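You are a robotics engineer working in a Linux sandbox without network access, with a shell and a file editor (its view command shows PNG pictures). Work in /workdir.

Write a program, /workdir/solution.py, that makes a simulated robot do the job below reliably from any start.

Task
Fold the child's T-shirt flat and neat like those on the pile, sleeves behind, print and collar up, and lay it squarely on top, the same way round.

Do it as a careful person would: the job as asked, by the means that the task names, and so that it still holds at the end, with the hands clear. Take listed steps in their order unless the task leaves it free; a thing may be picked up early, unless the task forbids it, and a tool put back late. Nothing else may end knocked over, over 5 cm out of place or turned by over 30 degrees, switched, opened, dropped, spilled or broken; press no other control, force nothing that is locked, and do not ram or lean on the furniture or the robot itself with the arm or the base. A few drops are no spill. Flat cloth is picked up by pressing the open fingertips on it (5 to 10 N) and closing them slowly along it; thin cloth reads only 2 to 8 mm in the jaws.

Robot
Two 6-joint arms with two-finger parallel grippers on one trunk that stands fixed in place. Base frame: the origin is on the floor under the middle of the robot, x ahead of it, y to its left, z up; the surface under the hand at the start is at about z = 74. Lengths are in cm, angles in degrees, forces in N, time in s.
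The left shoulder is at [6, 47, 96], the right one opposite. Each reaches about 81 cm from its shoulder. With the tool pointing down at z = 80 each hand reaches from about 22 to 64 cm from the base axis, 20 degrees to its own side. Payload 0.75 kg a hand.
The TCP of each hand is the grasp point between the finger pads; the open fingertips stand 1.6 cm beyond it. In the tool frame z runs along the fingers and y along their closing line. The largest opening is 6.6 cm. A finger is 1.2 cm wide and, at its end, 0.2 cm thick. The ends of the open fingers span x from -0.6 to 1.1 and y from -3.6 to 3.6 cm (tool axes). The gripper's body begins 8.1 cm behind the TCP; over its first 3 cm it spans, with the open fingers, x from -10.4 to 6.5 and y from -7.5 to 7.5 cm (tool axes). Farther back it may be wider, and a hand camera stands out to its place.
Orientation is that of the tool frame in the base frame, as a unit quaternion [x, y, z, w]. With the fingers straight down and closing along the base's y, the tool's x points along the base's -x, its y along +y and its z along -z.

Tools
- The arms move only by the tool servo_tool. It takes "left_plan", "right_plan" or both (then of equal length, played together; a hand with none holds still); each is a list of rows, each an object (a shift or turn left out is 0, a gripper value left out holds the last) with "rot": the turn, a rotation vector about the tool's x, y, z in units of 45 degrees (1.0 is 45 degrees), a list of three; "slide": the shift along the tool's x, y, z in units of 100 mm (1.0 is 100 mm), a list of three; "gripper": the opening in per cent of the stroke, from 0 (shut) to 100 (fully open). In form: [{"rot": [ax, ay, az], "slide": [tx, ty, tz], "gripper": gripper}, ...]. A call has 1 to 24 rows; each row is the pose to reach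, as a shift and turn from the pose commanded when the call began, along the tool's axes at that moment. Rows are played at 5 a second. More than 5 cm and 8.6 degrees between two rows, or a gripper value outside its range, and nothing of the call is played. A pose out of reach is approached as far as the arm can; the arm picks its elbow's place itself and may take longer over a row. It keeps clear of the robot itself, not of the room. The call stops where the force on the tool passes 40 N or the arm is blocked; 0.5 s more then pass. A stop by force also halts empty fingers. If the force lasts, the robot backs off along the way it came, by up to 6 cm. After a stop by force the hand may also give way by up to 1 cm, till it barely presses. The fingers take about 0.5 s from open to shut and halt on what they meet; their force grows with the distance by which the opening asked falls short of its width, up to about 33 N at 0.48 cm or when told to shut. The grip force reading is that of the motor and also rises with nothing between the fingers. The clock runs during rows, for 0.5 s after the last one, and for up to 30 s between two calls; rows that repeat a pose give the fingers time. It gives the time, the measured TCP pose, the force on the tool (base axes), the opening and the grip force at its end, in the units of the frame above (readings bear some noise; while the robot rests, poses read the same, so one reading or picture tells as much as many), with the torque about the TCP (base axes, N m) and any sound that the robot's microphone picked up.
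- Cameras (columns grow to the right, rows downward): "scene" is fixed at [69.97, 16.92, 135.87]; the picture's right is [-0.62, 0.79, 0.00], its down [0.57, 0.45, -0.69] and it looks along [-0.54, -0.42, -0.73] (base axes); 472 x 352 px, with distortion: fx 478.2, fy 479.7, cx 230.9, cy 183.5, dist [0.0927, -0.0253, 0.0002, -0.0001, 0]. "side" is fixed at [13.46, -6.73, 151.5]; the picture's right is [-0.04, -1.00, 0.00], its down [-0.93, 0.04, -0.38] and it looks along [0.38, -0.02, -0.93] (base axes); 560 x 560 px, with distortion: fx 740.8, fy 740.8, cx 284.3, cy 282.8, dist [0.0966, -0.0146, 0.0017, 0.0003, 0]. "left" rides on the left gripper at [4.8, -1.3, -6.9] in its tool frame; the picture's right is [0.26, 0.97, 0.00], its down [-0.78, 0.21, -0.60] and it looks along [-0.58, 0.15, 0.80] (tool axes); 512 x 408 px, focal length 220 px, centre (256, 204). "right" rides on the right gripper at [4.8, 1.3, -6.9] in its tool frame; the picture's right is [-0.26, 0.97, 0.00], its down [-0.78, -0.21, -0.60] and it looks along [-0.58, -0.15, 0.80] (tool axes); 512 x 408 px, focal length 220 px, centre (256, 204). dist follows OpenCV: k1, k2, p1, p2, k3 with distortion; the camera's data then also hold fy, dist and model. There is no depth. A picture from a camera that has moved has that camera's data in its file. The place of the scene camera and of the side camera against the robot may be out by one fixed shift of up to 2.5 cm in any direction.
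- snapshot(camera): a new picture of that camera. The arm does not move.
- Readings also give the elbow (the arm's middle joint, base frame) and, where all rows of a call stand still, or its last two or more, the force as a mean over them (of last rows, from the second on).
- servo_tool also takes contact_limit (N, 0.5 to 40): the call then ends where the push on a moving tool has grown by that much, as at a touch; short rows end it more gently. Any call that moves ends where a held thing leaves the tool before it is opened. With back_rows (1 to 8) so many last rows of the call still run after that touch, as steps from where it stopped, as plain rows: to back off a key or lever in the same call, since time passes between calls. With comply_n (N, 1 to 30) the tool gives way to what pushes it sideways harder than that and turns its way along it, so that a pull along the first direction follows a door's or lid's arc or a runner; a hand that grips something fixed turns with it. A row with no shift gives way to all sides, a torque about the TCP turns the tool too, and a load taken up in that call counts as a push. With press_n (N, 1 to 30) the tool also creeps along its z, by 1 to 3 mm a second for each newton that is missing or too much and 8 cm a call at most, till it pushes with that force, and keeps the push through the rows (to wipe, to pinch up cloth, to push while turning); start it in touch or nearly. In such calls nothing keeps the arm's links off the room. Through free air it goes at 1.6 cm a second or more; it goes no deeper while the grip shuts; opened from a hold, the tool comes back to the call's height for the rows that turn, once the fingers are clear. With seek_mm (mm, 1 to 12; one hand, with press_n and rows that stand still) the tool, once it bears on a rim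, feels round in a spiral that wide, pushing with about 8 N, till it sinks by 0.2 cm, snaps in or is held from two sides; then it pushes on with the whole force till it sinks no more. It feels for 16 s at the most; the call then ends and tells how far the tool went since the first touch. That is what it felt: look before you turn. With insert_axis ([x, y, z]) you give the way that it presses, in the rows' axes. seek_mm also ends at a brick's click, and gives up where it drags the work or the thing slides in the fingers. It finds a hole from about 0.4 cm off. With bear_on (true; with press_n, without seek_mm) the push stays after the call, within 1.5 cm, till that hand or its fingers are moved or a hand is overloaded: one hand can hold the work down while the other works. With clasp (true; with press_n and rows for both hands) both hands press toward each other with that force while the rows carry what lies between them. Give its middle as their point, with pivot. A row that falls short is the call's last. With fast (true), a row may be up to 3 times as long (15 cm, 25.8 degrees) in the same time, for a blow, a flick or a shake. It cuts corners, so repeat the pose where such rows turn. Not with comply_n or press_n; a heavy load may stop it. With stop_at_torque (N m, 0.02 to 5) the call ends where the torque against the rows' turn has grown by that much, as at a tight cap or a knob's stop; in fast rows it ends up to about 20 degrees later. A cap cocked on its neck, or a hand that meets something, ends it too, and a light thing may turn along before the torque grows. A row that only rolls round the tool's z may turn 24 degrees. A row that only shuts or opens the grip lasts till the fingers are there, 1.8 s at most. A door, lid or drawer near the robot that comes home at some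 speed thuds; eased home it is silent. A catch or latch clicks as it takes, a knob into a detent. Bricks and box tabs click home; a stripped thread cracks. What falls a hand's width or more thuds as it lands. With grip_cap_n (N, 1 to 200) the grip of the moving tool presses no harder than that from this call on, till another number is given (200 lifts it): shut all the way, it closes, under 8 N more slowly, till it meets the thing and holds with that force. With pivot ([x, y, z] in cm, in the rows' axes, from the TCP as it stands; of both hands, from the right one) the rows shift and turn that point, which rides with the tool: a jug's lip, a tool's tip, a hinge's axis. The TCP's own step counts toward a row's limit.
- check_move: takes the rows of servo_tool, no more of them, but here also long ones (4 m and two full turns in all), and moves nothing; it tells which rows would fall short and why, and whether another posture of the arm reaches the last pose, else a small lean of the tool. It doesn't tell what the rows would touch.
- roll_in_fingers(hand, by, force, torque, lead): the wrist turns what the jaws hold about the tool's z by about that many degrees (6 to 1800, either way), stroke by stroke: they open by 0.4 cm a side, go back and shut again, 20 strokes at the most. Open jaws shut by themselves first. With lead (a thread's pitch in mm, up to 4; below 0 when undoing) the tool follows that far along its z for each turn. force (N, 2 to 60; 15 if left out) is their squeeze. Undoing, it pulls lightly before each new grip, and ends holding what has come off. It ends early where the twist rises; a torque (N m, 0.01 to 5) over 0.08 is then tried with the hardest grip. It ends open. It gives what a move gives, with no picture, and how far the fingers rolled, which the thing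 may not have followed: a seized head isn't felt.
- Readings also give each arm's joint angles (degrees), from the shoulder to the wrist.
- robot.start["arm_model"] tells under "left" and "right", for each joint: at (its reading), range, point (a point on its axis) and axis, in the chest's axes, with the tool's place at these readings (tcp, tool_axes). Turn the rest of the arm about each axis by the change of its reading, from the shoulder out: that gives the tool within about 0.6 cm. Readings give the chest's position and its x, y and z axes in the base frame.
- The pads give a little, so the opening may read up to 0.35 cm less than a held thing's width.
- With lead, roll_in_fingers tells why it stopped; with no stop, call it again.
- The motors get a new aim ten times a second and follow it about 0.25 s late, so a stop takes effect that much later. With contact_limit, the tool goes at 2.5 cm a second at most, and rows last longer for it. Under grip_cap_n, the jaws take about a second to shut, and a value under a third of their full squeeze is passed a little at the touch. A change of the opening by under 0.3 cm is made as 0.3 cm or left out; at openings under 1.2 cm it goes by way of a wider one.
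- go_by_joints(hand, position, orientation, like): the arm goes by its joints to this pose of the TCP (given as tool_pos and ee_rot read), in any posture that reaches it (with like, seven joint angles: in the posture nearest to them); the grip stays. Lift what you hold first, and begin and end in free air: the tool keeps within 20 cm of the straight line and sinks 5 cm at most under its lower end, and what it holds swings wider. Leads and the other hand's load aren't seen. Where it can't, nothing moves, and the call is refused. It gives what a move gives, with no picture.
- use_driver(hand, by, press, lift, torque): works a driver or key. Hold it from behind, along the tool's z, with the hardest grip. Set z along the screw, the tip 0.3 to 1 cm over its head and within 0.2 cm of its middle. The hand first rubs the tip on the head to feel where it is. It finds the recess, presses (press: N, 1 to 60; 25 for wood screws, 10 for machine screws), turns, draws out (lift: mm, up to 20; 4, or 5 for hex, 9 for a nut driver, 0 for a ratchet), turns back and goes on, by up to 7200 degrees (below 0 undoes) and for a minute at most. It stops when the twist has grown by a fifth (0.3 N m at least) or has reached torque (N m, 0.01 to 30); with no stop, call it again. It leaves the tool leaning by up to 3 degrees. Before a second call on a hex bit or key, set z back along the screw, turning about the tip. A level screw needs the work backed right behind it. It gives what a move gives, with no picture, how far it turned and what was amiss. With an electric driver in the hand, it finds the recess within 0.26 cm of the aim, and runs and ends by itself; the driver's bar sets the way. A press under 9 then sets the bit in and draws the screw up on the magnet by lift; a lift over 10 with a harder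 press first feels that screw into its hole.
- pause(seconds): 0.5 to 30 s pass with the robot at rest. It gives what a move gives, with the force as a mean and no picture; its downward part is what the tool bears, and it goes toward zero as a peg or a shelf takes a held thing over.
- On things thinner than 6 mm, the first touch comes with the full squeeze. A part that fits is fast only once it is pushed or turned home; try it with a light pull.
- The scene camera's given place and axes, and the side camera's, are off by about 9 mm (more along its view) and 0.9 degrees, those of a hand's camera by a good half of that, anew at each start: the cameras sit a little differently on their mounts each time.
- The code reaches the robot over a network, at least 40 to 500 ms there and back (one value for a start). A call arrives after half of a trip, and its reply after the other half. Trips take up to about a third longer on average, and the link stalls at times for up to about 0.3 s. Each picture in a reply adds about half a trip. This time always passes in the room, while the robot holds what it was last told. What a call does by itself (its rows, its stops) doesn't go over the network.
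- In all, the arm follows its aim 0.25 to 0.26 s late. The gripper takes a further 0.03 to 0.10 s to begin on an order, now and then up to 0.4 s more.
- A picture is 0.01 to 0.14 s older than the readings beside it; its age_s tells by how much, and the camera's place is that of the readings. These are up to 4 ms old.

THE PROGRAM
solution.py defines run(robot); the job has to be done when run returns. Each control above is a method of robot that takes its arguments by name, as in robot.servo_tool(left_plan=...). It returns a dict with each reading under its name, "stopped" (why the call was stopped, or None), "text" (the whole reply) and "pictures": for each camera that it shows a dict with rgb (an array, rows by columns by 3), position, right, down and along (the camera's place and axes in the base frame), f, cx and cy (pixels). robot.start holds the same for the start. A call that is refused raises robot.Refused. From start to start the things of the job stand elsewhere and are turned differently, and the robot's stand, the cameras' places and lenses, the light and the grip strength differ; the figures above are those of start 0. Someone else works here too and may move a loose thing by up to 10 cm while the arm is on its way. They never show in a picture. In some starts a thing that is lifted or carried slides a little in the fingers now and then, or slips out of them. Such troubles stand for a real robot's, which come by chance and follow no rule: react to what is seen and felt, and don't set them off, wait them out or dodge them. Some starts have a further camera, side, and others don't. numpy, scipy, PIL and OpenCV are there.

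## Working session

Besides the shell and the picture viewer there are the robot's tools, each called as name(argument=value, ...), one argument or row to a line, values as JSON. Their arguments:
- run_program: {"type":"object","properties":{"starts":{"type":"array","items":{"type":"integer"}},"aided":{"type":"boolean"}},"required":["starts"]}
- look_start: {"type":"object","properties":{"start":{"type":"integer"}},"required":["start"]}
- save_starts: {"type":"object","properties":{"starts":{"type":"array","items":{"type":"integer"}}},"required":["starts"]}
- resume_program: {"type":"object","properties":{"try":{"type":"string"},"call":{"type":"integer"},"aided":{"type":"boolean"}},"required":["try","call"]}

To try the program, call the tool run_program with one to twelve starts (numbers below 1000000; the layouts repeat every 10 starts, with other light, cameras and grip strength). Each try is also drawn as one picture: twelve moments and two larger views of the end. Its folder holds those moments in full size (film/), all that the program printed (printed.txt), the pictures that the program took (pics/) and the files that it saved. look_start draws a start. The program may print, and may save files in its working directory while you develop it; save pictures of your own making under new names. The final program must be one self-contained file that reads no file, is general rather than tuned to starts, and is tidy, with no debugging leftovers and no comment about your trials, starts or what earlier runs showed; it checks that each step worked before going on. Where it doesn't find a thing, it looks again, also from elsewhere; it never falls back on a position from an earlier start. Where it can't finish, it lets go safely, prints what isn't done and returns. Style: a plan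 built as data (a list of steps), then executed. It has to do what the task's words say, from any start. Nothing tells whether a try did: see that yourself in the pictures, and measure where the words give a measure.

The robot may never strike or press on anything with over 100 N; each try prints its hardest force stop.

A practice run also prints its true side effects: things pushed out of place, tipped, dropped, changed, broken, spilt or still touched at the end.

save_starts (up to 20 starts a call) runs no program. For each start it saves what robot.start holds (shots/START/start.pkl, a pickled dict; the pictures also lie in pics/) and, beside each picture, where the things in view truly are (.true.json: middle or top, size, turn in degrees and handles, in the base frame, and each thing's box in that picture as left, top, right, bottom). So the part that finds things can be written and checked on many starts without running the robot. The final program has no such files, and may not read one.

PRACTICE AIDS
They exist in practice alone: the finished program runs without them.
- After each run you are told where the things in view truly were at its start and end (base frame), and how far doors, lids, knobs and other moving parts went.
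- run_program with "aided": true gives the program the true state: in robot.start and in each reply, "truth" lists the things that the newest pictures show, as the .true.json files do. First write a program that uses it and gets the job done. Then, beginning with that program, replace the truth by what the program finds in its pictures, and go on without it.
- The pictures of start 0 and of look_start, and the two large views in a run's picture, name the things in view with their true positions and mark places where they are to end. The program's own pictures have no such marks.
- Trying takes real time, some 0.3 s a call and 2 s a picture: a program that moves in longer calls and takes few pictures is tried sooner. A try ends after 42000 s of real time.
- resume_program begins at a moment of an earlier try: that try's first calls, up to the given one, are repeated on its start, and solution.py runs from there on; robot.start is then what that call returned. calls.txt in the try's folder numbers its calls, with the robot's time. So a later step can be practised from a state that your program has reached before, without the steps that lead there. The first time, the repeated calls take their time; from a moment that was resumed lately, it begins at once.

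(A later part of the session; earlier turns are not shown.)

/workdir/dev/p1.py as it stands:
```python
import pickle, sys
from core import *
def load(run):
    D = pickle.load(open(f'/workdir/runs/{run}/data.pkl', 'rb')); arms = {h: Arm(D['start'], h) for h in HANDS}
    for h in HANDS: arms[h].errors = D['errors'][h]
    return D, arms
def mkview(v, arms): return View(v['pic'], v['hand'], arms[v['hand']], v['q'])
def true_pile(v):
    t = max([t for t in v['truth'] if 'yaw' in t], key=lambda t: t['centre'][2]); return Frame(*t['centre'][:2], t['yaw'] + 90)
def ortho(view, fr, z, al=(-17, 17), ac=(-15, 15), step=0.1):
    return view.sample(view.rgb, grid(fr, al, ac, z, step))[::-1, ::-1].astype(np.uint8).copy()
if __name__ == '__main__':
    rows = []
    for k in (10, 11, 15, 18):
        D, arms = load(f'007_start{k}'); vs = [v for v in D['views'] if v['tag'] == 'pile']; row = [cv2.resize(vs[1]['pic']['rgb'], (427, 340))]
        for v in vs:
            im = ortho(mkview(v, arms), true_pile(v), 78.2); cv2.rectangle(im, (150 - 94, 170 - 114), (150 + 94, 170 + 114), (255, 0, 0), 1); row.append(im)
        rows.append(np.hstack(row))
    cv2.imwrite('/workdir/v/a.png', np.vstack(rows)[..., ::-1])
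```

```bash
cd /workdir/dev; N=300 python3 look.py ../v/a.png 6 'look (turned|near|dragged|far|strip|packet)' 008_start0 008_start5 008_start6 008_start9 008_start13; cat ../runs/008_start6/log.txt | cut -c1-260
```

```text
{'open': 4.8, 'inside': 2.8, 'cuff': 32, 'twist': 15, 'k': 0.85, 'z': 1.5, 'brush': 3, 'w0': 8.5, 'w1': 9.1, 'bias': 2.5, 'half': 'B', 'hin': 3.0, 'hb': 7.2, 'hbias': 9, 'hlift': 21, 'hfwd': 2, 'hround': 0.4, 'hz': 2.4, 'tin': 2.2, 'tb': 6.8, 'tbias': 14, 'tro
[1] survey t=1.5 real=3 | l p=[ 39.8 16.2 102.8] e=[ 0.4 0.2 -0.7] re=[0. 0.7 0.5] F=[15.8, -12.5, 5.3] w=6.61 g=0.1 | r p=[ 39.2 -26.2 103.6] e=[-0.2 -0.2 0.1] re=[-0.2 0.3 0.1] F=[-7.3, -5.0, -2.9] w=6.61 g=0.0
coarse (44.0, -8.0) heading 0.0 0.8175783157348633
[4] survey t=5.5 real=8 | l p=[51.3 11.9 88.8] e=[-0.4 0.1 0.1] re=[-0.1 0.8 0.1] F=[-14.3, 10.5, -0.6] w=6.61 g=0.1 | r p=[ 30.5 -22.5 87.8] e=[ 0.4 -0. 0.3] re=[ 0.2 -0.2 0.1] F=[2.6, 0.7, 3.8] w=6.61 g=0.0
[7] survey t=9.4 real=9 | l p=[50.5 9.4 92.2] e=[-0.2 0.2 -1.7] re=[0.8 1.8 0.1] F=[0.4, -1.1, -6.0] w=6.61 g=0.1 | r p=[ 52.7 -25.7 85.5] e=[-0.2 0.1 0. ] re=[-0.4 0.1 -0.1] F=[-13.1, -6.0, 0.7] w=6.61 g=0.1
[10] survey t=12.9 real=6 | l p=[30.1 8. 84.9] e=[ 0.1 0.1 -0.6] re=[ 0.8 -0.1 -0.4] F=[8.4, -12.2, -3.7] w=6.61 g=0.2 | r p=[ 51.8 -24.7 92.2] e=[-0.2 -0.1 -1.3] re=[-0.8 1. -0.3] F=[9.6, 4.6, -2.6] w=6.61 g=0.0
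CAL (45.4, -8.1) heading 2.1 [1.   1.   1.   1.   1.   1.   1.   1.   1.   0.95] [ 0.54 -0.1   0.18 -1.06 -1.32 -1.43 -0.04 -0.24  0.   -0.23  0.37  0.19] [-0.03 -0.52  0.99  0.33 -1.78  0.43 -0.57 -0.19 -0.01  0.17  0.2  -0.03] TRUE corners [[23.5, -25.7], [2
pile (39.0, -52.0) heading 20.0 0.8321493864059448
[13] slide t=21.4 real=16 | l p=[58.6 6.4 80. ] e=[-0.3 0. 0. ] re=[0. 0.6 0.1] F=[-17.6, 13.0, 1.3] w=0.0 g=20.8 | r p=[ 30.1 -22.4 79.7] e=[ 0.1 -0.2 -0.3] re=[-0.8 0.2 0.1] F=[8.1, 8.6, -4.5] w=0.0 g=20.3
[14] slide t=22.5 real=3 | l p=[58.8 6.3 76.4] e=[-0.1 -0.1 0.4] re=[-0.4 0.1 0.1] F=[-9.6, 7.3, 3.7] w=0.0 g=21.0 | r p=[ 30.4 -22. 76.5] e=[0.5 0.1 0.5] re=[ 0.2 -0.8 -0. ] F=[1.2, 0.0, 4.2] w=0.0 g=20.6
[15] slide t=23.7 real=24 | l p=[59. 6.1 74.6] e=[ 0.1 -0.3 0.3] re=[-0.5 0. 0.1] F=[-12.8, 9.2, 6.6] w=0.0 g=20.5 | r p=[ 30. -22.3 74.4] e=[ 0. -0.1 0.1] re=[ 0.1 -0.8 -0. ] F=[1.5, 1.4, 4.3] w=0.0 g=20.5
[16] slide t=29.4 real=429 press | l p=[40.2 28.6 74.2] e=[ 1.5 -0.4 -0.1] re=[-1.5 -1.3 0.5] F=[9.8, -2.8, 8.3] w=0.0 g=20.3 | r p=[57.8 -8.6 74.6] e=[-0.5 0.3 0.3] re=[ 0.1 -0.4 0.6] F=[-11.8, -6.4, 7.2] w=0.0 g=20.4
[17] slide t=30.9 real=32 | l p=[39. 35.4 82.6] e=[ 0.3 -0.6 -0.7] re=[-0.7 0.6 0.1] F=[10.3, -3.1, -5.0] w=0.0 g=20.0 | r p=[ 58.3 -16.6 82.8] e=[-0.1 -0.7 -0.5] re=[-1. 1. -0.4] F=[17.5, 9.7, -3.8] w=0.0 g=19.9
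[18] look turned t=33.8 real=6 | l p=[49.7 23. 99.6] e=[ 0.2 -0. -0.1] re=[-0.7 0.3 0.2] F=[-12.7, 7.2, -4.7] w=6.58 g=0.1 | r p=[ 39.7 -6.7 100.1] e=[-0.2 -0.4 -0.2] re=[-1.6 0.8 0.5] F=[7.6, 9.4, 0.6] w=6.55 g=0.1
LOOK turned (48.9, 10.5) heading 72.4 [] n 171 share 0.77 out [-1.    0.52] TRUE corners [[58.1, -15.8], [26.8, -5.6], [28.8, 29.6], [76.5, 14.5]] neck [55.1, 30.4, 74.2] top 74.7 open 1.0
[21] fold1 t=37.7 real=7 | l p=[28.9 26.5 80. ] e=[ 0.3 -0.4 -0.1] re=[-0.4 0.2 0.1] F=[6.2, -3.6, -1.4] w=4.78 g=0.0 | r p=[27.3 -4.5 81.4] e=[ 0.2 -0.3 1.3] re=[-0.1 -0.7 -0.3] F=[0.9, 2.9, 4.8] w=4.84 g=0.1
[22] fold1 t=38.8 real=3 | l p=[29.1 26.3 76.6] e=[ 0.4 -0.6 0.5] re=[-1.1 -0.5 0.1] F=[1.9, -0.6, 5.1] w=4.78 g=0.0 | r p=[27.3 -4.4 77.5] e=[ 0.1 -0.2 1.4] re=[-0. -0.7 0.1] F=[-0.9, -0.1, 4.3] w=4.84 g=0.0
[23] fold1 t=39.9 real=9 | l p=[28.6 26.7 74.3] e=[-0.1 -0.2 -0.1] re=[-1.2 -0.4 -0.3] F=[1.9, -1.2, 4.6] w=4.78 g=0.0 | r p=[27.2 -4.4 74.2] e=[-0. -0.3 -0.2] re=[-0.5 -0.5 0. ] F=[-1.9, -6.3, 5.3] w=4.84 g=0.2
[24] fold1 t=42.7 real=87 press | l p=[30.5 26.6 74.1] e=[-0.5 -0.2 -0.2] re=[-1.1 -0.5 -0.8] F=[-6.9, 3.7, 7.2] w=0.46 g=4.9 | r p=[28.8 -4.5 74.3] e=[-0.7 0.4 -0.1] re=[ 0.3 -0.7 0.9] F=[-6.9, -8.2, 10.1] w=0.32 g=3.4
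PINCH fold1 0 {'left': (0.46, 'tilt', 3.1), 'right': (0.32, 'tilt', 3.0)}
[27] fold1 t=47.3 real=126 | l p=[55. 19.2 75.8] e=[-0.4 -0.3 0.3] re=[-0.3 0.7 0.3] F=[-17.0, 8.5, 4.3] w=0.2 g=26.4 | r p=[39. -8.4 76.3] e=[-0.2 -0.5 0.8] re=[-0.6 -0.3 0.2] F=[-7.1, -6.8, 4.0] w=0.29 g=3.2
[28] fold1 t=48.5 real=35 | l p=[55.4 19.3 75.5] e=[ 0. -0.2 -0. ] re=[-0.4 0.4 0.1] F=[-17.6, 9.1, 3.4] w=0.2 g=26.0 | r p=[39.3 -7.9 75.5] e=[ 0.2 -0.1 -0. ] re=[-0.6 -0.3 0.2] F=[-8.1, -9.7, 4.1] w=0.29 g=3.4
[31] fold1 t=51.7 real=110 | l p=[59.3 17.1 80.4] e=[ 0.1 0. -2.1] re=[ 0.1 1.6 -0.1] F=[15.0, -8.7, -5.5] w=3.02 g=0.0 | r p=[43.3 -9.3 81. ] e=[-0.2 -0.1 -1.5] re=[-1.6 0.7 0.2] F=[1.5, 1.4, -7.0] w=3.04 g=0.0
[32] look near t=54.4 real=8 | l p=[49.7 22.3 98.8] e=[ 0.3 -0.3 -1. ] re=[-0.3 0.9 -0. ] F=[17.5, -11.2, 2.9] w=6.58 g=0.1 | r p=[39.4 -6.7 99.3] e=[-0.1 -0.3 -0.8] re=[-1.6 0.8 0.4] F=[2.5, 3.1, -5.3] w=6.55 g=0.0
LOOK near (47.8, 10.5) heading 73.2 [7.76 7.51] n 222 share 0.87 out [-0.69  0.62] TRUE corners [[57.3, -15.9], [40.7, -9.4], [58.8, 18.8], [75.5, 14.7]] neck [53.8, 30.3, 74.2] top 75.9 open 0.77
[35] slide t=56.9 real=6 | l p=[46.2 24.4 80.6] e=[ 0.2 -0.8 0.6] re=[-0.9 -0. 0.1] F=[1.2, -1.2, 4.3] w=0.0 g=20.8 | r p=[37.7 -6.2 81. ] e=[ 0.1 -0.4 1. ] re=[-0.2 -0.7 0.4] F=[1.9, 0.4, 3.2] w=0.0 g=19.7
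[36] slide t=58.0 real=4 | l p=[46.2 24.3 76.5] e=[ 0.2 -0.8 0.5] re=[-1. -0.1 0.2] F=[2.1, -1.8, 3.9] w=0.0 g=21.0 | r p=[37.7 -6.1 77.2] e=[ 0.1 -0.3 1.2] re=[-0.1 -0.5 0.2] F=[1.4, 1.4, 4.1] w=0.0 g=20.9
[37] slide t=59.1 real=34 | l p=[45.9 25. 74.4] e=[-0.1 -0.1 0.1] re=[-1.1 -0.2 -0.1] F=[0.6, -0.7, 6.5] w=0.0 g=20.8 | r p=[37.6 -6.1 74.5] e=[-0. -0.3 0.2] re=[-0.3 -0.4 -0. ] F=[-6.9, -10.6, 9.0] w=0.0 g=20.4
[38] slide t=62.5 real=175 press | l p=[26.3 26.7 74.3] e=[ 0.8 -0.3 0. ] re=[-1.6 -1.3 0.3] F=[8.0, -5.1, 8.8] w=0.0 g=20.9 | r p=[27.9 -5.8 74.4] e=[1.3 0.2 0.1] re=[ 0.8 -1.3 -1.3] F=[8.3, 7.3, 9.0] w=0.0 g=20.4
[39] slide t=64.0 real=43 | l p=[25.6 33.3 83.1] e=[ 0.1 -0.7 -0.2] re=[-0.7 0.1 0.2] F=[6.9, -5.6, -4.7] w=0.0 g=20.3 | r p=[ 26.4 -13.4 82.9] e=[-0.1 -0.4 -0.4] re=[-1. 0. -0.3] F=[4.9, 9.1, -3.7] w=0.0 g=20.2
[40] look dragged t=65.8 real=4 | l p=[29.6 25.1 99.2] e=[-0.1 0.1 -0.3] re=[-0.7 0.3 0.2] F=[-5.4, 6.1, -3.4] w=6.61 g=0.2 | r p=[28.7 -2.7 99.6] e=[-0.3 -0.5 -0. ] re=[-0.4 -0.5 0.2] F=[-6.5, -12.7, -4.7] w=6.61 g=0.0
LOOK dragged (32.5, 13.0) heading 90.0 [7.9  8.11] n 187 share 1.0 out [-0.52  0.32] TRUE corners [[49.6, -9.2], [30.8, -8.4], [40.1, 24.3], [57.4, 25.4]] neck [32.1, 33.9, 74.2] top 75.9 open 0.76
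[43] fold-1 t=69.9 real=8 | l p=[56.4 22.1 79.7] e=[-0.3 -0.6 -0.4] re=[-0.7 0.5 -0.3] F=[-19.7, 9.8, 1.0] w=4.76 g=0.1 | r p=[48.4 -8.1 80.6] e=[-0.2 -0.6 0.5] re=[-0.7 0.1 -0.1] F=[-13.3, -11.4, 1.8] w=4.76 g=0.1
[44] fold-1 t=71.0 real=3 | l p=[56.8 21.9 76.3] e=[ 0.1 -0.7 0.2] re=[-1. -0.2 -0.2] F=[2.7, -1.8, 4.1] w=4.76 g=0.1 | r p=[48.6 -7.7 76.9] e=[-0.1 -0.3 0.8] re=[ 0.1 -0.5 0.2] F=[1.2, 1.0, 4.4] w=4.76 g=0.1
[45] fold-1 t=72.1 real=14 | l p=[56.5 22.6 74.4] e=[-0.2 -0. -0. ] re=[-0.7 0.1 -0.2] F=[-0.4, 0.1, 4.1] w=4.76 g=0.1 | r p=[48.7 -7.7 74.2] e=[-0. -0.2 -0.2] re=[-0.4 -0.1 0. ] F=[-8.9, -7.6, 6.6] w=4.78 g=0.9
[46] fold-1 t=74.8 real=96 press | l p=[55. 23. 74.2] e=[ 0.7 -0.2 -0.1] re=[-1.5 -1.3 -0. ] F=[15.4, -7.3, 10.0] w=0.29 g=5.9 | r p=[47.5 -7.6 74.3] e=[ 1.2 -0.1 -0. ] re=[ 1. -1.7 -0.4] F=[13.9, 10.4, 9.0] w=0.38 g=7.7
PINCH fold-1 0 {'left': (0.29, 'tilt', 0.9), 'right': (0.38, 'tilt', 0.8)}
[49] fold-1 t=79.4 real=143 | l p=[29.3 23. 76.9] e=[ 0.3 -0.7 0.9] re=[-1. -0.3 -0.2] F=[1.8, -0.9, 4.5] w=0.29 g=5.3 | r p=[36.1 -7.6 76.3] e=[-0. -0.3 0.8] re=[-0.1 -0.2 -0.1] F=[-1.8, -2.2, 4.2] w=0.38 g=7.6
[50] fold-1 t=80.5 real=38 | l p=[28.9 23.5 76. ] e=[-0. -0.1 0. ] re=[-1.1 -0.3 -0.4] F=[2.1, -1.7, 5.0] w=0.29 g=5.3 | r p=[36. -7.6 75.2] e=[-0.1 -0.3 -0.3] re=[-0.6 -0. -0. ] F=[-6.4, -10.0, 3.8] w=0.38 g=8.0
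[53] fold-1 t=83.7 real=83 | l p=[24.1 23.2 82. ] e=[-0.6 0.7 -1. ] re=[0.2 0.4 0.3] F=[0.8, 0.9, -8.0] w=3.02 g=0.0 | r p=[31.4 -7.9 80.9] e=[-0.3 -0.6 -1.6] re=[-1.8 0.1 0. ] F=[0.8, 0.9, -5.8] w=2.96 g=0.1
[54] look far t=87.2 real=9 | l p=[30.3 24.8 99.4] e=[-0.4 -0.2 -0.1] re=[ 0.3 0.9 -0. ] F=[-0.2, 1.0, -6.3] w=6.61 g=0.1 | r p=[29.6 -3. 98.9] e=[-0.1 -0.5 -0.7] re=[-1.3 0. -0. ] F=[-0.8, -1.8, -5.9] w=6.38 g=0.0
LOOK far (31.1, 13.6) heading 84.9 [ 6.2   7.   10.01  8.97] n 210 share 0.9 out [-1.48  0.31] TRUE corners [[30.5, -8.6], [29.1, -8.1], [39.7, 23.3], [24.7, 24.5]] neck [33.5, 33.2, 74.2] top 76.6 open 0.47
[57] slide t=90.0 real=5 | l p=[32.8 31.3 80.9] e=[ 0. -0.7 0.9] re=[-1.2 -0.4 0.2] F=[1.3, -1.9, 4.1] w=0.0 g=19.6 | r p=[30.7 7.9 80.3] e=[-0. -0.7 0.3] re=[-1.3 -0.3 0.2] F=[-6.9, -15.6, 2.1] w=0.0 g=17.5
[58] slide t=91.1 real=7 | l p=[32.8 31.3 76.8] e=[ 0.1 -0.7 0.8] re=[-1.2 -0.3 -0. ] F=[1.7, -2.5, 4.2] w=0.0 g=19.1 | r p=[30.7 8.1 76.2] e=[ 0. -0.5 0.2] re=[-0.8 -0.3 -0.1] F=[-5.8, -12.5, 3.0] w=0.0 g=17.8
[59] slide t=92.2 real=26 | l p=[32.8 31.9 74.3] e=[ 0.1 -0.2 0. ] re=[-1.1 -0.1 -0.2] F=[2.2, -1.6, 4.5] w=0.0 g=18.6 | r p=[30.9 8.6 74.6] e=[ 0.3 -0. 0.3] re=[-0.5 -0.5 -0.1] F=[-4.4, -11.7, 6.2] w=0.0 g=18.3
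[60] slide t=97.4 real=181 press | l p=[29.4 0.4 74.1] e=[ 0.1 0.4 -0.2] re=[-0.6 -0.4 -0.1] F=[-6.0, 12.1, 7.4] w=0.0 g=18.9 | r p=[53.5 0.9 74.9] e=[-0.7 0.9 0.6] re=[-0.1 -0. 0.4] F=[-13.2, -11.3, 9.0] w=0.0 g=17.8
[61] slide t=98.9 real=36 | l p=[29.3 6.5 82.8] e=[-0. -0.5 -0.5] re=[0.6 0.3 0.2] F=[7.5, -13.0, -3.6] w=0.0 g=19.4 | r p=[53.7 -7.9 83.6] e=[-0.5 -0.9 0.3] re=[-1.1 0.8 -0.2] F=[15.7, 11.3, -3.8] w=0.0 g=18.1
[62] look strip t=104.1 real=12 | l p=[40.6 7.9 97.9] e=[-0.4 -0.2 -1. ] re=[ 0.9 1.2 -0.3] F=[0.4, -0.6, -5.9] w=6.61 g=0.0 | r p=[ 37.1 -11.8 99.8] e=[-0.6 -0.5 1. ] re=[-0.7 0.2 0.1] F=[7.7, 8.2, -1.2] w=6.58 g=0.0
LOOK strip (49.1, 1.8) heading 180.2 [8.74 7.73 6.87 8.4 ] n 203 share 0.89 out [-1.53  0.45] TRUE corners [[69.5, 0.4], [68.8, -0.9], [37.2, 8.6], [36.9, -6.4]] neck [27.8, 1.4, 74.2] top 76.6 open 0.46
[65] half t=107.3 real=6 | l p=[28.8 9.4 81.5] e=[ 0.3 -0.3 1. ] re=[-0.7 -0.2 0.2] F=[0.3, -2.6, 4.2] w=5.31 g=0.1 | r p=[28.1 -6.3 82.3] e=[-0.4 -0.7 1.9] re=[-0. -0.7 0.1] F=[-0.5, -0.4, 1.9] w=5.57 g=0.0
[66] half t=108.4 real=2 | l p=[28.7 9.3 77.4] e=[ 0.3 -0.4 1. ] re=[-0.9 0. 0.1] F=[2.2, -1.7, 4.5] w=5.31 g=0.0 | r p=[28.3 -6.2 78.5] e=[-0.3 -0.7 2.1] re=[-0.2 -0.7 -0.1] F=[1.5, 1.2, 5.0] w=5.57 g=0.0
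[67] half t=110.0 real=35 | l p=[28.5 9.6 74.6] e=[ 0. -0.2 -0.1] re=[-0.7 -0.2 0.2] F=[2.2, -1.7, 5.0] w=5.31 g=0.0 | r p=[28.3 -6. 74.7] e=[-0.3 -0.4 -0. ] re=[-0.5 -0.7 0.8] F=[-4.7, -10.0, 15.6] w=5.37 g=2.0
[68] half t=112.7 real=119 press | l p=[30.6 8.9 74.3] e=[-0.5 -0.4 -0.1] re=[-0.8 -0.3 -0.4] F=[-7.1, 8.2, 11.5] w=0.2 g=26.4 | r p=[30.8 -4.8 74.4] e=[-0.3 0.3 -0.1] re=[ 0.2 -0.7 0.2] F=[-6.1, -7.0, 11.6] w=0.29 g=26.1
PINCH half 0 {'left': (0.2, 'tilt', 9.4), 'right': (0.29, 'tilt', 9.2)}
[71] half t=116.3 real=123 | l p=[32.6 9.4 94.2] e=[-0.5 -0.2 -0.8] re=[ 0.8 1.1 -0. ] F=[1.1, -1.5, -7.2] w=0.17 g=26.2 | r p=[32.1 -6. 94.4] e=[-1. -0.6 -0.6] re=[-1.3 0.7 0.5] F=[0.8, 1.8, -6.4] w=0.26 g=26.2
WATCH {'left': 0.17, 'right': 0.26} TRUE corners [[61.7, 0.8], [61.2, -0.6], [36.1, 8.3], [37.2, -5.6]] neck [31.2, 1.4, 94.5] top 95.8 open 0.34
FAR (37.3, 1.5) heading 180.4 [59.02  0.68 74.  ] 50 1.0 predicted drag 12.5 got 11.79885156106728
[75] half t=120.4 real=109 | l p=[55.6 7.4 77.3] e=[-0.4 -0.7 0.9] re=[-0.6 0.3 -0.1] F=[0.4, 0.0, 3.2] w=0.17 g=25.9 | r p=[55.2 -7.3 77.4] e=[-0.9 -0.5 1. ] re=[-0.8 0.2 0.2] F=[-14.5, -9.7, 3.4] w=0.26 g=26.0
[76] half t=121.6 real=40 | l p=[56. 8.1 76.5] e=[ 0.1 -0.1 0.1] re=[-0.8 0.2 -0.2] F=[2.7, -3.6, 4.6] w=0.17 g=25.8 | r p=[56.1 -6.7 76.3] e=[-0. 0.2 -0.1] re=[-0.3 -0.1 0.3] F=[-17.5, -11.1, 4.0] w=0.26 g=25.7
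[79] half t=124.8 real=60 | l p=[60.2 8.6 80.9] e=[-0.2 0.4 -2.5] re=[ 0.6 2.1 -0.4] F=[6.8, -5.6, -6.3] w=2.99 g=0.0 | r p=[60.5 -6.7 81.3] e=[-0.1 0.1 -2.1] re=[-0.7 1. 0.4] F=[17.6, 11.4, -6.0] w=3.02 g=0.0
[80] look packet t=127.1 real=6 | l p=[41.7 7.9 98.6] e=[ 0.1 -0.6 -0.3] re=[-0.1 0.6 -0.4] F=[11.9, -13.2, 2.5] w=6.61 g=0.2 | r p=[ 37.9 -10.9 99.1] e=[-0.4 -0.2 0.3] re=[-0.4 0.4 0.2] F=[7.7, 8.4, -0.1] w=6.61 g=0.0
LOOK packet (50.7, 0.9) heading 0.2 [20.24 15.94] n 229 share 0.75 out [-0.3   2.84] TRUE corners [[61.8, 1.1], [61.3, -0.4], [49.5, 7.7], [44.9, 6.3]] neck [58.6, 0.5, 76.2] top 78.1 open 0.24
[83] look packet t=130.6 real=6 | r p=[ 39.3 -25.4 98.9] e=[-0.7 -0.4 0.9] re=[-0.1 0.1 -0.1] F=[-8.8, -4.7, -3.8] w=6.61 g=0.0
[84] slide t=132.8 real=4 | l p=[50.4 0.5 81.8] e=[-0.3 -0.5 0.6] re=[-0.1 0.4 -0.1] F=[-16.3, 17.1, 1.3] w=5.89 g=0.0
[85] slide t=133.9 real=7 | l p=[50.7 0.3 78.3] e=[-0. -0.6 1.1] re=[-0.6 -0.1 0. ] F=[1.7, -3.1, 4.6] w=5.89 g=0.1
[86] slide t=135.1 real=31 | l p=[50.6 0.7 75.7] e=[-0.1 -0.2 0.2] re=[-1. -0.2 -0.1] F=[3.4, -3.7, 4.4] w=5.89 g=0.0
[87] slide t=138.2 real=121 press | l p=[42.6 11.4 74.7] e=[ 1.6 -0.1 -0.8] re=[-1.7 -1.3 1.1] F=[12.6, -7.5, 9.6] w=5.86 g=0.1
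[88] slide t=139.8 real=57 | l p=[41.1 18. 83.8] e=[ 0.1 -0.5 -0.7] re=[0.2 0.8 0.5] F=[10.5, -9.5, -3.6] w=5.89 g=0.2
[89] slide t=142.9 real=9 | l p=[37.7 23.6 97.1] e=[-0.3 -0.4 -0.9] re=[0.3 1.4 0.1] F=[1.2, -0.6, -6.7] w=6.5 g=0.0
[90] look pile t=146.6 real=13 | r p=[ 38.3 -53.9 101.7] e=[-0.7 -0.4 0.7] re=[ 0.5 -0.1 -0.4] F=[-7.3, 1.1, -4.6] w=6.61 g=0.2
PILE (39.0, -51.9) heading 19.8 134 0.9 [([38.8, -52.4, 77.1], 20.0), ([39.6, -51.4, 75.0], 17.0)]
PUSH right (39.0, -51.9) heading 19.8 -> (39.5, -10.5) heading -0.0 along -2.466152366754223 v [ 7.66 40.87]
[92] push t=148.9 real=5 | r p=[ 40.2 -65. 85.6] e=[-0.8 -0.1 0.7] re=[ 0.6 0. -0.3] F=[-7.3, 5.5, -0.3] w=6.61 g=0.0
[93] push t=150.5 real=5 | r p=[ 40.7 -65.3 78. ] e=[-0.4 -0.3 1.1] re=[ 0.3 -0.6 -0.4] F=[0.6, 0.1, 3.5] w=6.61 g=0.1
[94] push t=151.6 real=5 | r p=[ 40.9 -64.8 75. ] e=[-0.2 0.2 -0.2] re=[ 0.6 -0.3 0.1] F=[-5.0, 2.6, 3.7] w=6.61 g=0.0
[95] push t=156.1 real=26 | r p=[ 36.6 -21. 74.9] e=[-0.4 -0.5 -0. ] re=[-0. -0.1 0.1] F=[-5.6, -4.1, 3.1] w=6.61 g=0.1
[97] push t=157.9 real=7 | r p=[ 36.6 -22.7 85.8] e=[-0.5 -0.2 -1.1] re=[-0.3 0.8 0. ] F=[0.6, -0.3, -6.5] w=6.61 g=0.1
[98] look pile t=159.7 real=5 | r p=[ 38.5 -12.6 101.7] e=[-1. -0.5 0.7] re=[-0.1 -0.3 0.3] F=[-8.2, -9.1, -4.7] w=6.61 g=0.1
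PILE (36.5, -10.8) heading 3.6 148 0.91 [([36.3, -11.4, 77.1], 3.0), ([37.4, -11.4, 75.0], 2.0)]
[101] look beside t=166.6 real=18 | l p=[33.4 19. 98.7] e=[ 0.2 -0.3 -0.3] re=[ 0.1 0.6 -0.2] F=[7.7, -7.7, -0.2] w=6.5 g=0.0 | r p=[31.6 -1.7 98.4] e=[-0.6 -0.4 -0.2] re=[-1.4 0.3 0.2] F=[7.0, 13.2, 1.9] w=6.61 g=0.1
LOOK beside (41.4, 11.8) heading -4.3 [20.08 16.03] n 224 share 0.67 out [-0.41  3.21] TRUE corners [[52.7, 11.0], [52.2, 9.7], [41.0, 18.6], [36.3, 17.6]] neck [49.3, 10.9, 76.1] top 78.0 open 0.24
[104] transfer t=169.1 real=6 | l p=[31.7 19.1 81.3] e=[ 0.3 -0.7 0.7] re=[-0.9 -0. 0.6] F=[2.3, -0.1, 4.2] w=4.81 g=0.0 | r p=[29.8 4.4 81.1] e=[-0.6 -1. 0.6] re=[-0.8 -0.3 -0.2] F=[-3.6, -11.0, 2.1] w=4.84 g=0.1
[105] transfer t=170.3 real=12 | l p=[31.7 18.8 77.4] e=[ 0.3 -1. 0.8] re=[-1. -0.3 0.5] F=[1.9, -1.1, 4.7] w=4.81 g=0.1 | r p=[30. 4.9 77.5] e=[-0.3 -0.5 0.9] re=[-0.3 -0.6 -0.2] F=[-1.0, -2.9, 3.4] w=4.84 g=0.0
[106] transfer t=171.4 real=44 | l p=[31.3 19.6 74.7] e=[-0.1 -0.2 -0.1] re=[-1.1 -0.3 0.1] F=[1.4, -2.4, 5.0] w=4.81 g=0.3 | r p=[30.1 5.1 74.9] e=[-0.2 -0.3 0. ] re=[-0.7 -0.5 0.1] F=[-6.2, -14.0, 10.1] w=4.87 g=0.8
[107] transfer t=174.1 real=97 press | l p=[33.2 19.1 74.7] e=[-0.5 -0.1 0.1] re=[-0.8 -0.4 -0.4] F=[-9.1, 5.9, 10.0] w=0.87 g=12.2 | r p=[32.1 6.3 74.8] e=[-0.5 0.7 0.2] re=[ 0.4 -0.7 0.7] F=[-6.8, -11.2, 9.3] w=0.64 g=5.6
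PINCH transfer 0 {'left': (0.87, 'tilt', 14.4), 'right': (0.64, 'tilt', 13.8)}
[110] transfer t=177.9 real=85 | l p=[41.2 18.4 99.7] e=[-0.4 -0.5 -0.3] re=[-0.4 0.8 -0.1] F=[-5.2, 3.8, -5.0] w=0.61 g=5.1 | r p=[39.9 4.3 98.9] e=[-0.7 -0.5 -1.1] re=[-2.4 0.9 0.1] F=[1.7, 4.1, -5.5] w=0.35 g=25.9
WATCH {'left': 0.61, 'right': 0.35} TRUE corners [[40.0, 14.2], [39.2, 10.8], [42.7, 19.3], [40.2, 18.1]] neck [43.0, 12.7, 82.0] top 100.6 open 0.09
[114] transfer t=182.0 real=51 | l p=[ 48.9 -3.1 100.2] e=[-0.1 -0.3 0.2] re=[0.2 0.7 0.1] F=[-11.8, 12.5, -3.1] w=0.55 g=2.5 | r p=[ 49.1 -17.4 100.1] e=[-0.8 -0.4 0.1] re=[-0.8 0.9 -0.2] F=[12.0, 6.5, -0.5] w=0.35 g=26.0
WATCH {'left': 0.55, 'right': 0.35} TRUE corners [[47.8, -4.6], [48.6, -10.5], [50.6, -3.0], [48.0, -3.2]] neck [51.5, -9.7, 82.6] top 101.2 open 0.12
[118] transfer t=185.7 real=50 | l p=[33. -4.4 89.2] e=[ 0. -0.6 0.4] re=[-0.1 0. -0.3] F=[4.9, -8.7, 3.8] w=0.52 g=2.7 | r p=[ 33.4 -18.6 89.4] e=[-0.5 -0.6 0.6] re=[-1. 0.4 -0.1] F=[9.6, 6.2, -2.6] w=0.35 g=25.9
WATCH {'left': 0.52, 'right': 0.35} TRUE corners [[49.0, -3.5], [48.1, -11.5], [39.1, -4.4], [33.9, -4.1]] neck [45.4, -10.2, 79.9] top 90.4 open 0.2
[122] transfer t=188.4 real=32 | l p=[28. -4.8 80.9] e=[ 0.2 -0.6 0.9] re=[-0.7 -0.3 -0.1] F=[1.9, -1.4, 4.1] w=0.52 g=2.7 | r p=[ 28.2 -18.8 81.5] e=[-0.5 -0.4 1.5] re=[-0. -0.6 -0. ] F=[0.6, 0.7, 4.7] w=0.35 g=26.4
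[123] transfer t=189.5 real=29 | l p=[27.4 -4.3 79.5] e=[-0.3 -0.1 -0.5] re=[-0.3 -0.2 -0.3] F=[4.0, -11.7, 3.0] w=0.58 g=4.5 | r p=[ 28.3 -18.7 79.7] e=[-0.4 -0.3 -0.3] re=[-0.4 -0.1 0.1] F=[-5.9, -4.6, 5.0] w=0.35 g=25.7
WATCH {'left': 0.58, 'right': 0.35} TRUE corners [[48.8, -3.8], [47.3, -12.3], [37.5, -4.2], [31.2, -4.3]] neck [44.2, -10.1, 80.3] top 82.2 open 0.25
[127] transfer t=193.0 real=76 | l p=[23.3 -3.9 84.7] e=[-0.2 0.6 -2.3] re=[1.5 0.3 0.1] F=[1.0, -1.2, -7.7] w=3.6 g=0.1 | r p=[ 24. -19.1 86.1] e=[-0.4 -0.5 -0.9] re=[-0.7 0.3 0. ] F=[1.5, 0.1, -7.5] w=3.62 g=0.2
[128] end t=196.3 real=10 | l p=[37.8 23.5 97.4] e=[-0.2 -0.5 -0.6] re=[-0. 1.5 0.4] F=[2.3, -1.9, -6.2] w=6.38 g=0.1
[129] end t=202.4 real=16 | r p=[ 35.7 -12.4 101.6] e=[-0.8 -0.7 1.1] re=[-0.5 0.1 -0.3] F=[-9.1, -10.5, -5.6] w=6.55 g=0.1
[131] end t=205.8 real=8 | r p=[ 34.7 -11.4 101.6] e=[-0.8 -0.7 1.1] re=[-0.5 -0.1 0.2] F=[-6.8, -9.0, -3.9] w=6.55 g=0.1
[133] end t=208.1 real=6 | r p=[ 30. -18.1 92.6] e=[-0.8 -0.5 0.8] re=[-0.9 0.2 0.1] F=[7.0, 8.0, -0.6] w=6.55 g=0.0
LAID (36.5, -10.8) heading 3.6 TRUE corners [[48.8, -3.7], [47.4, -12.2], [36.8, -3.7], [31.2, -4.2]] neck [43.5, -9.1, 80.0] top 82.3 open 0.28
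[137] end t=212.4 real=10 | r p=[ 38.9 -35.3 99.1] e=[-1.1 -0.3 1.1] re=[ 0.1 -0.2 -0.2] F=[-8.5, -3.1, -3.2] w=6.55 g=0.1
PUSH left (36.5, -10.8) heading 3.6 -> (37.0, -19.5) heading 7.1 along -0.25048196038564113 v [-0.28 -8.75]
[138] push t=215.6 real=9 | l p=[35.2 2.1 85.4] e=[-0.2 -0.1 0.5] re=[ 0.4 0.1 -0. ] F=[-8.3, 9.9, 1.4] w=6.38 g=0.1
[139] push t=217.1 real=10 | l p=[35.6 1.5 77.9] e=[ 0.2 -0.7 1. ] re=[-0.4 -0.5 -0.2] F=[1.8, -1.5, 4.6] w=6.38 g=0.0
[140] push t=218.2 real=9 | l p=[35.3 2.1 75.1] e=[-0.1 -0.1 -0.1] re=[-0.4 -0.4 -0.3] F=[1.7, -1.9, 4.8] w=6.38 g=0.1
[141] push t=220.2 real=84 | l p=[35.6 -9.1 74.3] e=[ 0.1 0.5 -0.6] re=[-0.2 -0. 0.4] F=[-9.7, 17.9, 4.1] w=6.38 g=0.1
[143] push t=222.0 real=104 | l p=[34.7 -7. 84.4] e=[-0.6 0.6 -2.5] re=[ 1.3 0.9 -0.1] F=[0.6, -1.7, -7.0] w=6.38 g=0.1
[144] push t=225.1 real=11 | l p=[38.2 23.4 97.7] e=[ 0.2 -0.6 -0.3] re=[-0.3 0.9 -0.3] F=[11.1, -8.6, 0.9] w=6.38 g=0.1
[145] look pile t=226.7 real=6 | r p=[ 36. -21.6 103.7] e=[-1.3 -0.6 1. ] re=[-0.2 -0.2 0.3] F=[-7.4, -6.1, -4.3] w=6.55 g=0.1
PILE (37.0, -17.6) heading 6.4 149 0.49 [([36.7, -18.7, 77.1], 5.0), ([37.8, -18.2, 75.0], 4.0)]
PUSH right (37.0, -17.6) heading 6.4 -> (39.0, -51.9) heading 19.8 along 1.0749996060506424 v [ -5.84 -33.91]
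[147] push t=229.0 real=7 | r p=[35.6 -5.3 86.3] e=[-1. -0.8 1.3] re=[-0.4 0. 0.2] F=[-8.0, -14.2, -1.2] w=6.55 g=0.1
[148] push t=230.7 real=6 | r p=[35.9 -5.3 78.1] e=[-0.8 -0.7 1.2] re=[-0.9 -0.3 0.1] F=[-7.6, -11.6, 2.1] w=6.55 g=0.0
[149] push t=231.8 real=4 | r p=[36.7 -4.6 75.2] e=[ 0. -0.1 -0. ] re=[-0.8 -0.2 0. ] F=[-8.7, -15.8, 4.0] w=6.55 g=0.0
[150] push t=235.8 real=239 | r p=[ 36.7 -41.7 74.5] e=[ 0.1 0.4 -0.4] re=[-0.3 0.5 -0.2] F=[7.0, 3.7, -7.4] w=6.55 g=0.1
[152] push t=237.6 real=83 | r p=[ 35.8 -40.2 86.5] e=[-0.1 0.1 -0.4] re=[-0.2 0.4 0. ] F=[1.0, -0.2, -6.1] w=6.55 g=0.1
[153] look pile t=239.6 real=8 | r p=[ 38.6 -54. 103.8] e=[-0.9 -0.6 1.1] re=[ 0. -0.1 -0.1] F=[-8.6, 1.9, -4.4] w=6.55 g=0.1
PILE (41.9, -49.9) heading 20.2 151 0.5 [([41.6, -51.0, 77.1], 18.0), ([42.6, -50.2, 75.0], 16.0)]
HOME (39.0, -51.9) heading 19.8 (41.9, -49.9) heading 20.2 TRUE corners [[51.8, -40.5], [52.6, -48.8], [40.1, -43.5], [34.9, -45.5]] neck [48.0, -46.9, 79.9] top 82.3 open 0.27
[155] look pile t=243.7 real=16 | r p=[ 40.9 -50.5 98. ] e=[-0.8 -0.6 1.5] re=[ 0.3 -0.6 0.3] F=[0.8, 0.0, 4.6] w=6.55 g=0.1
```

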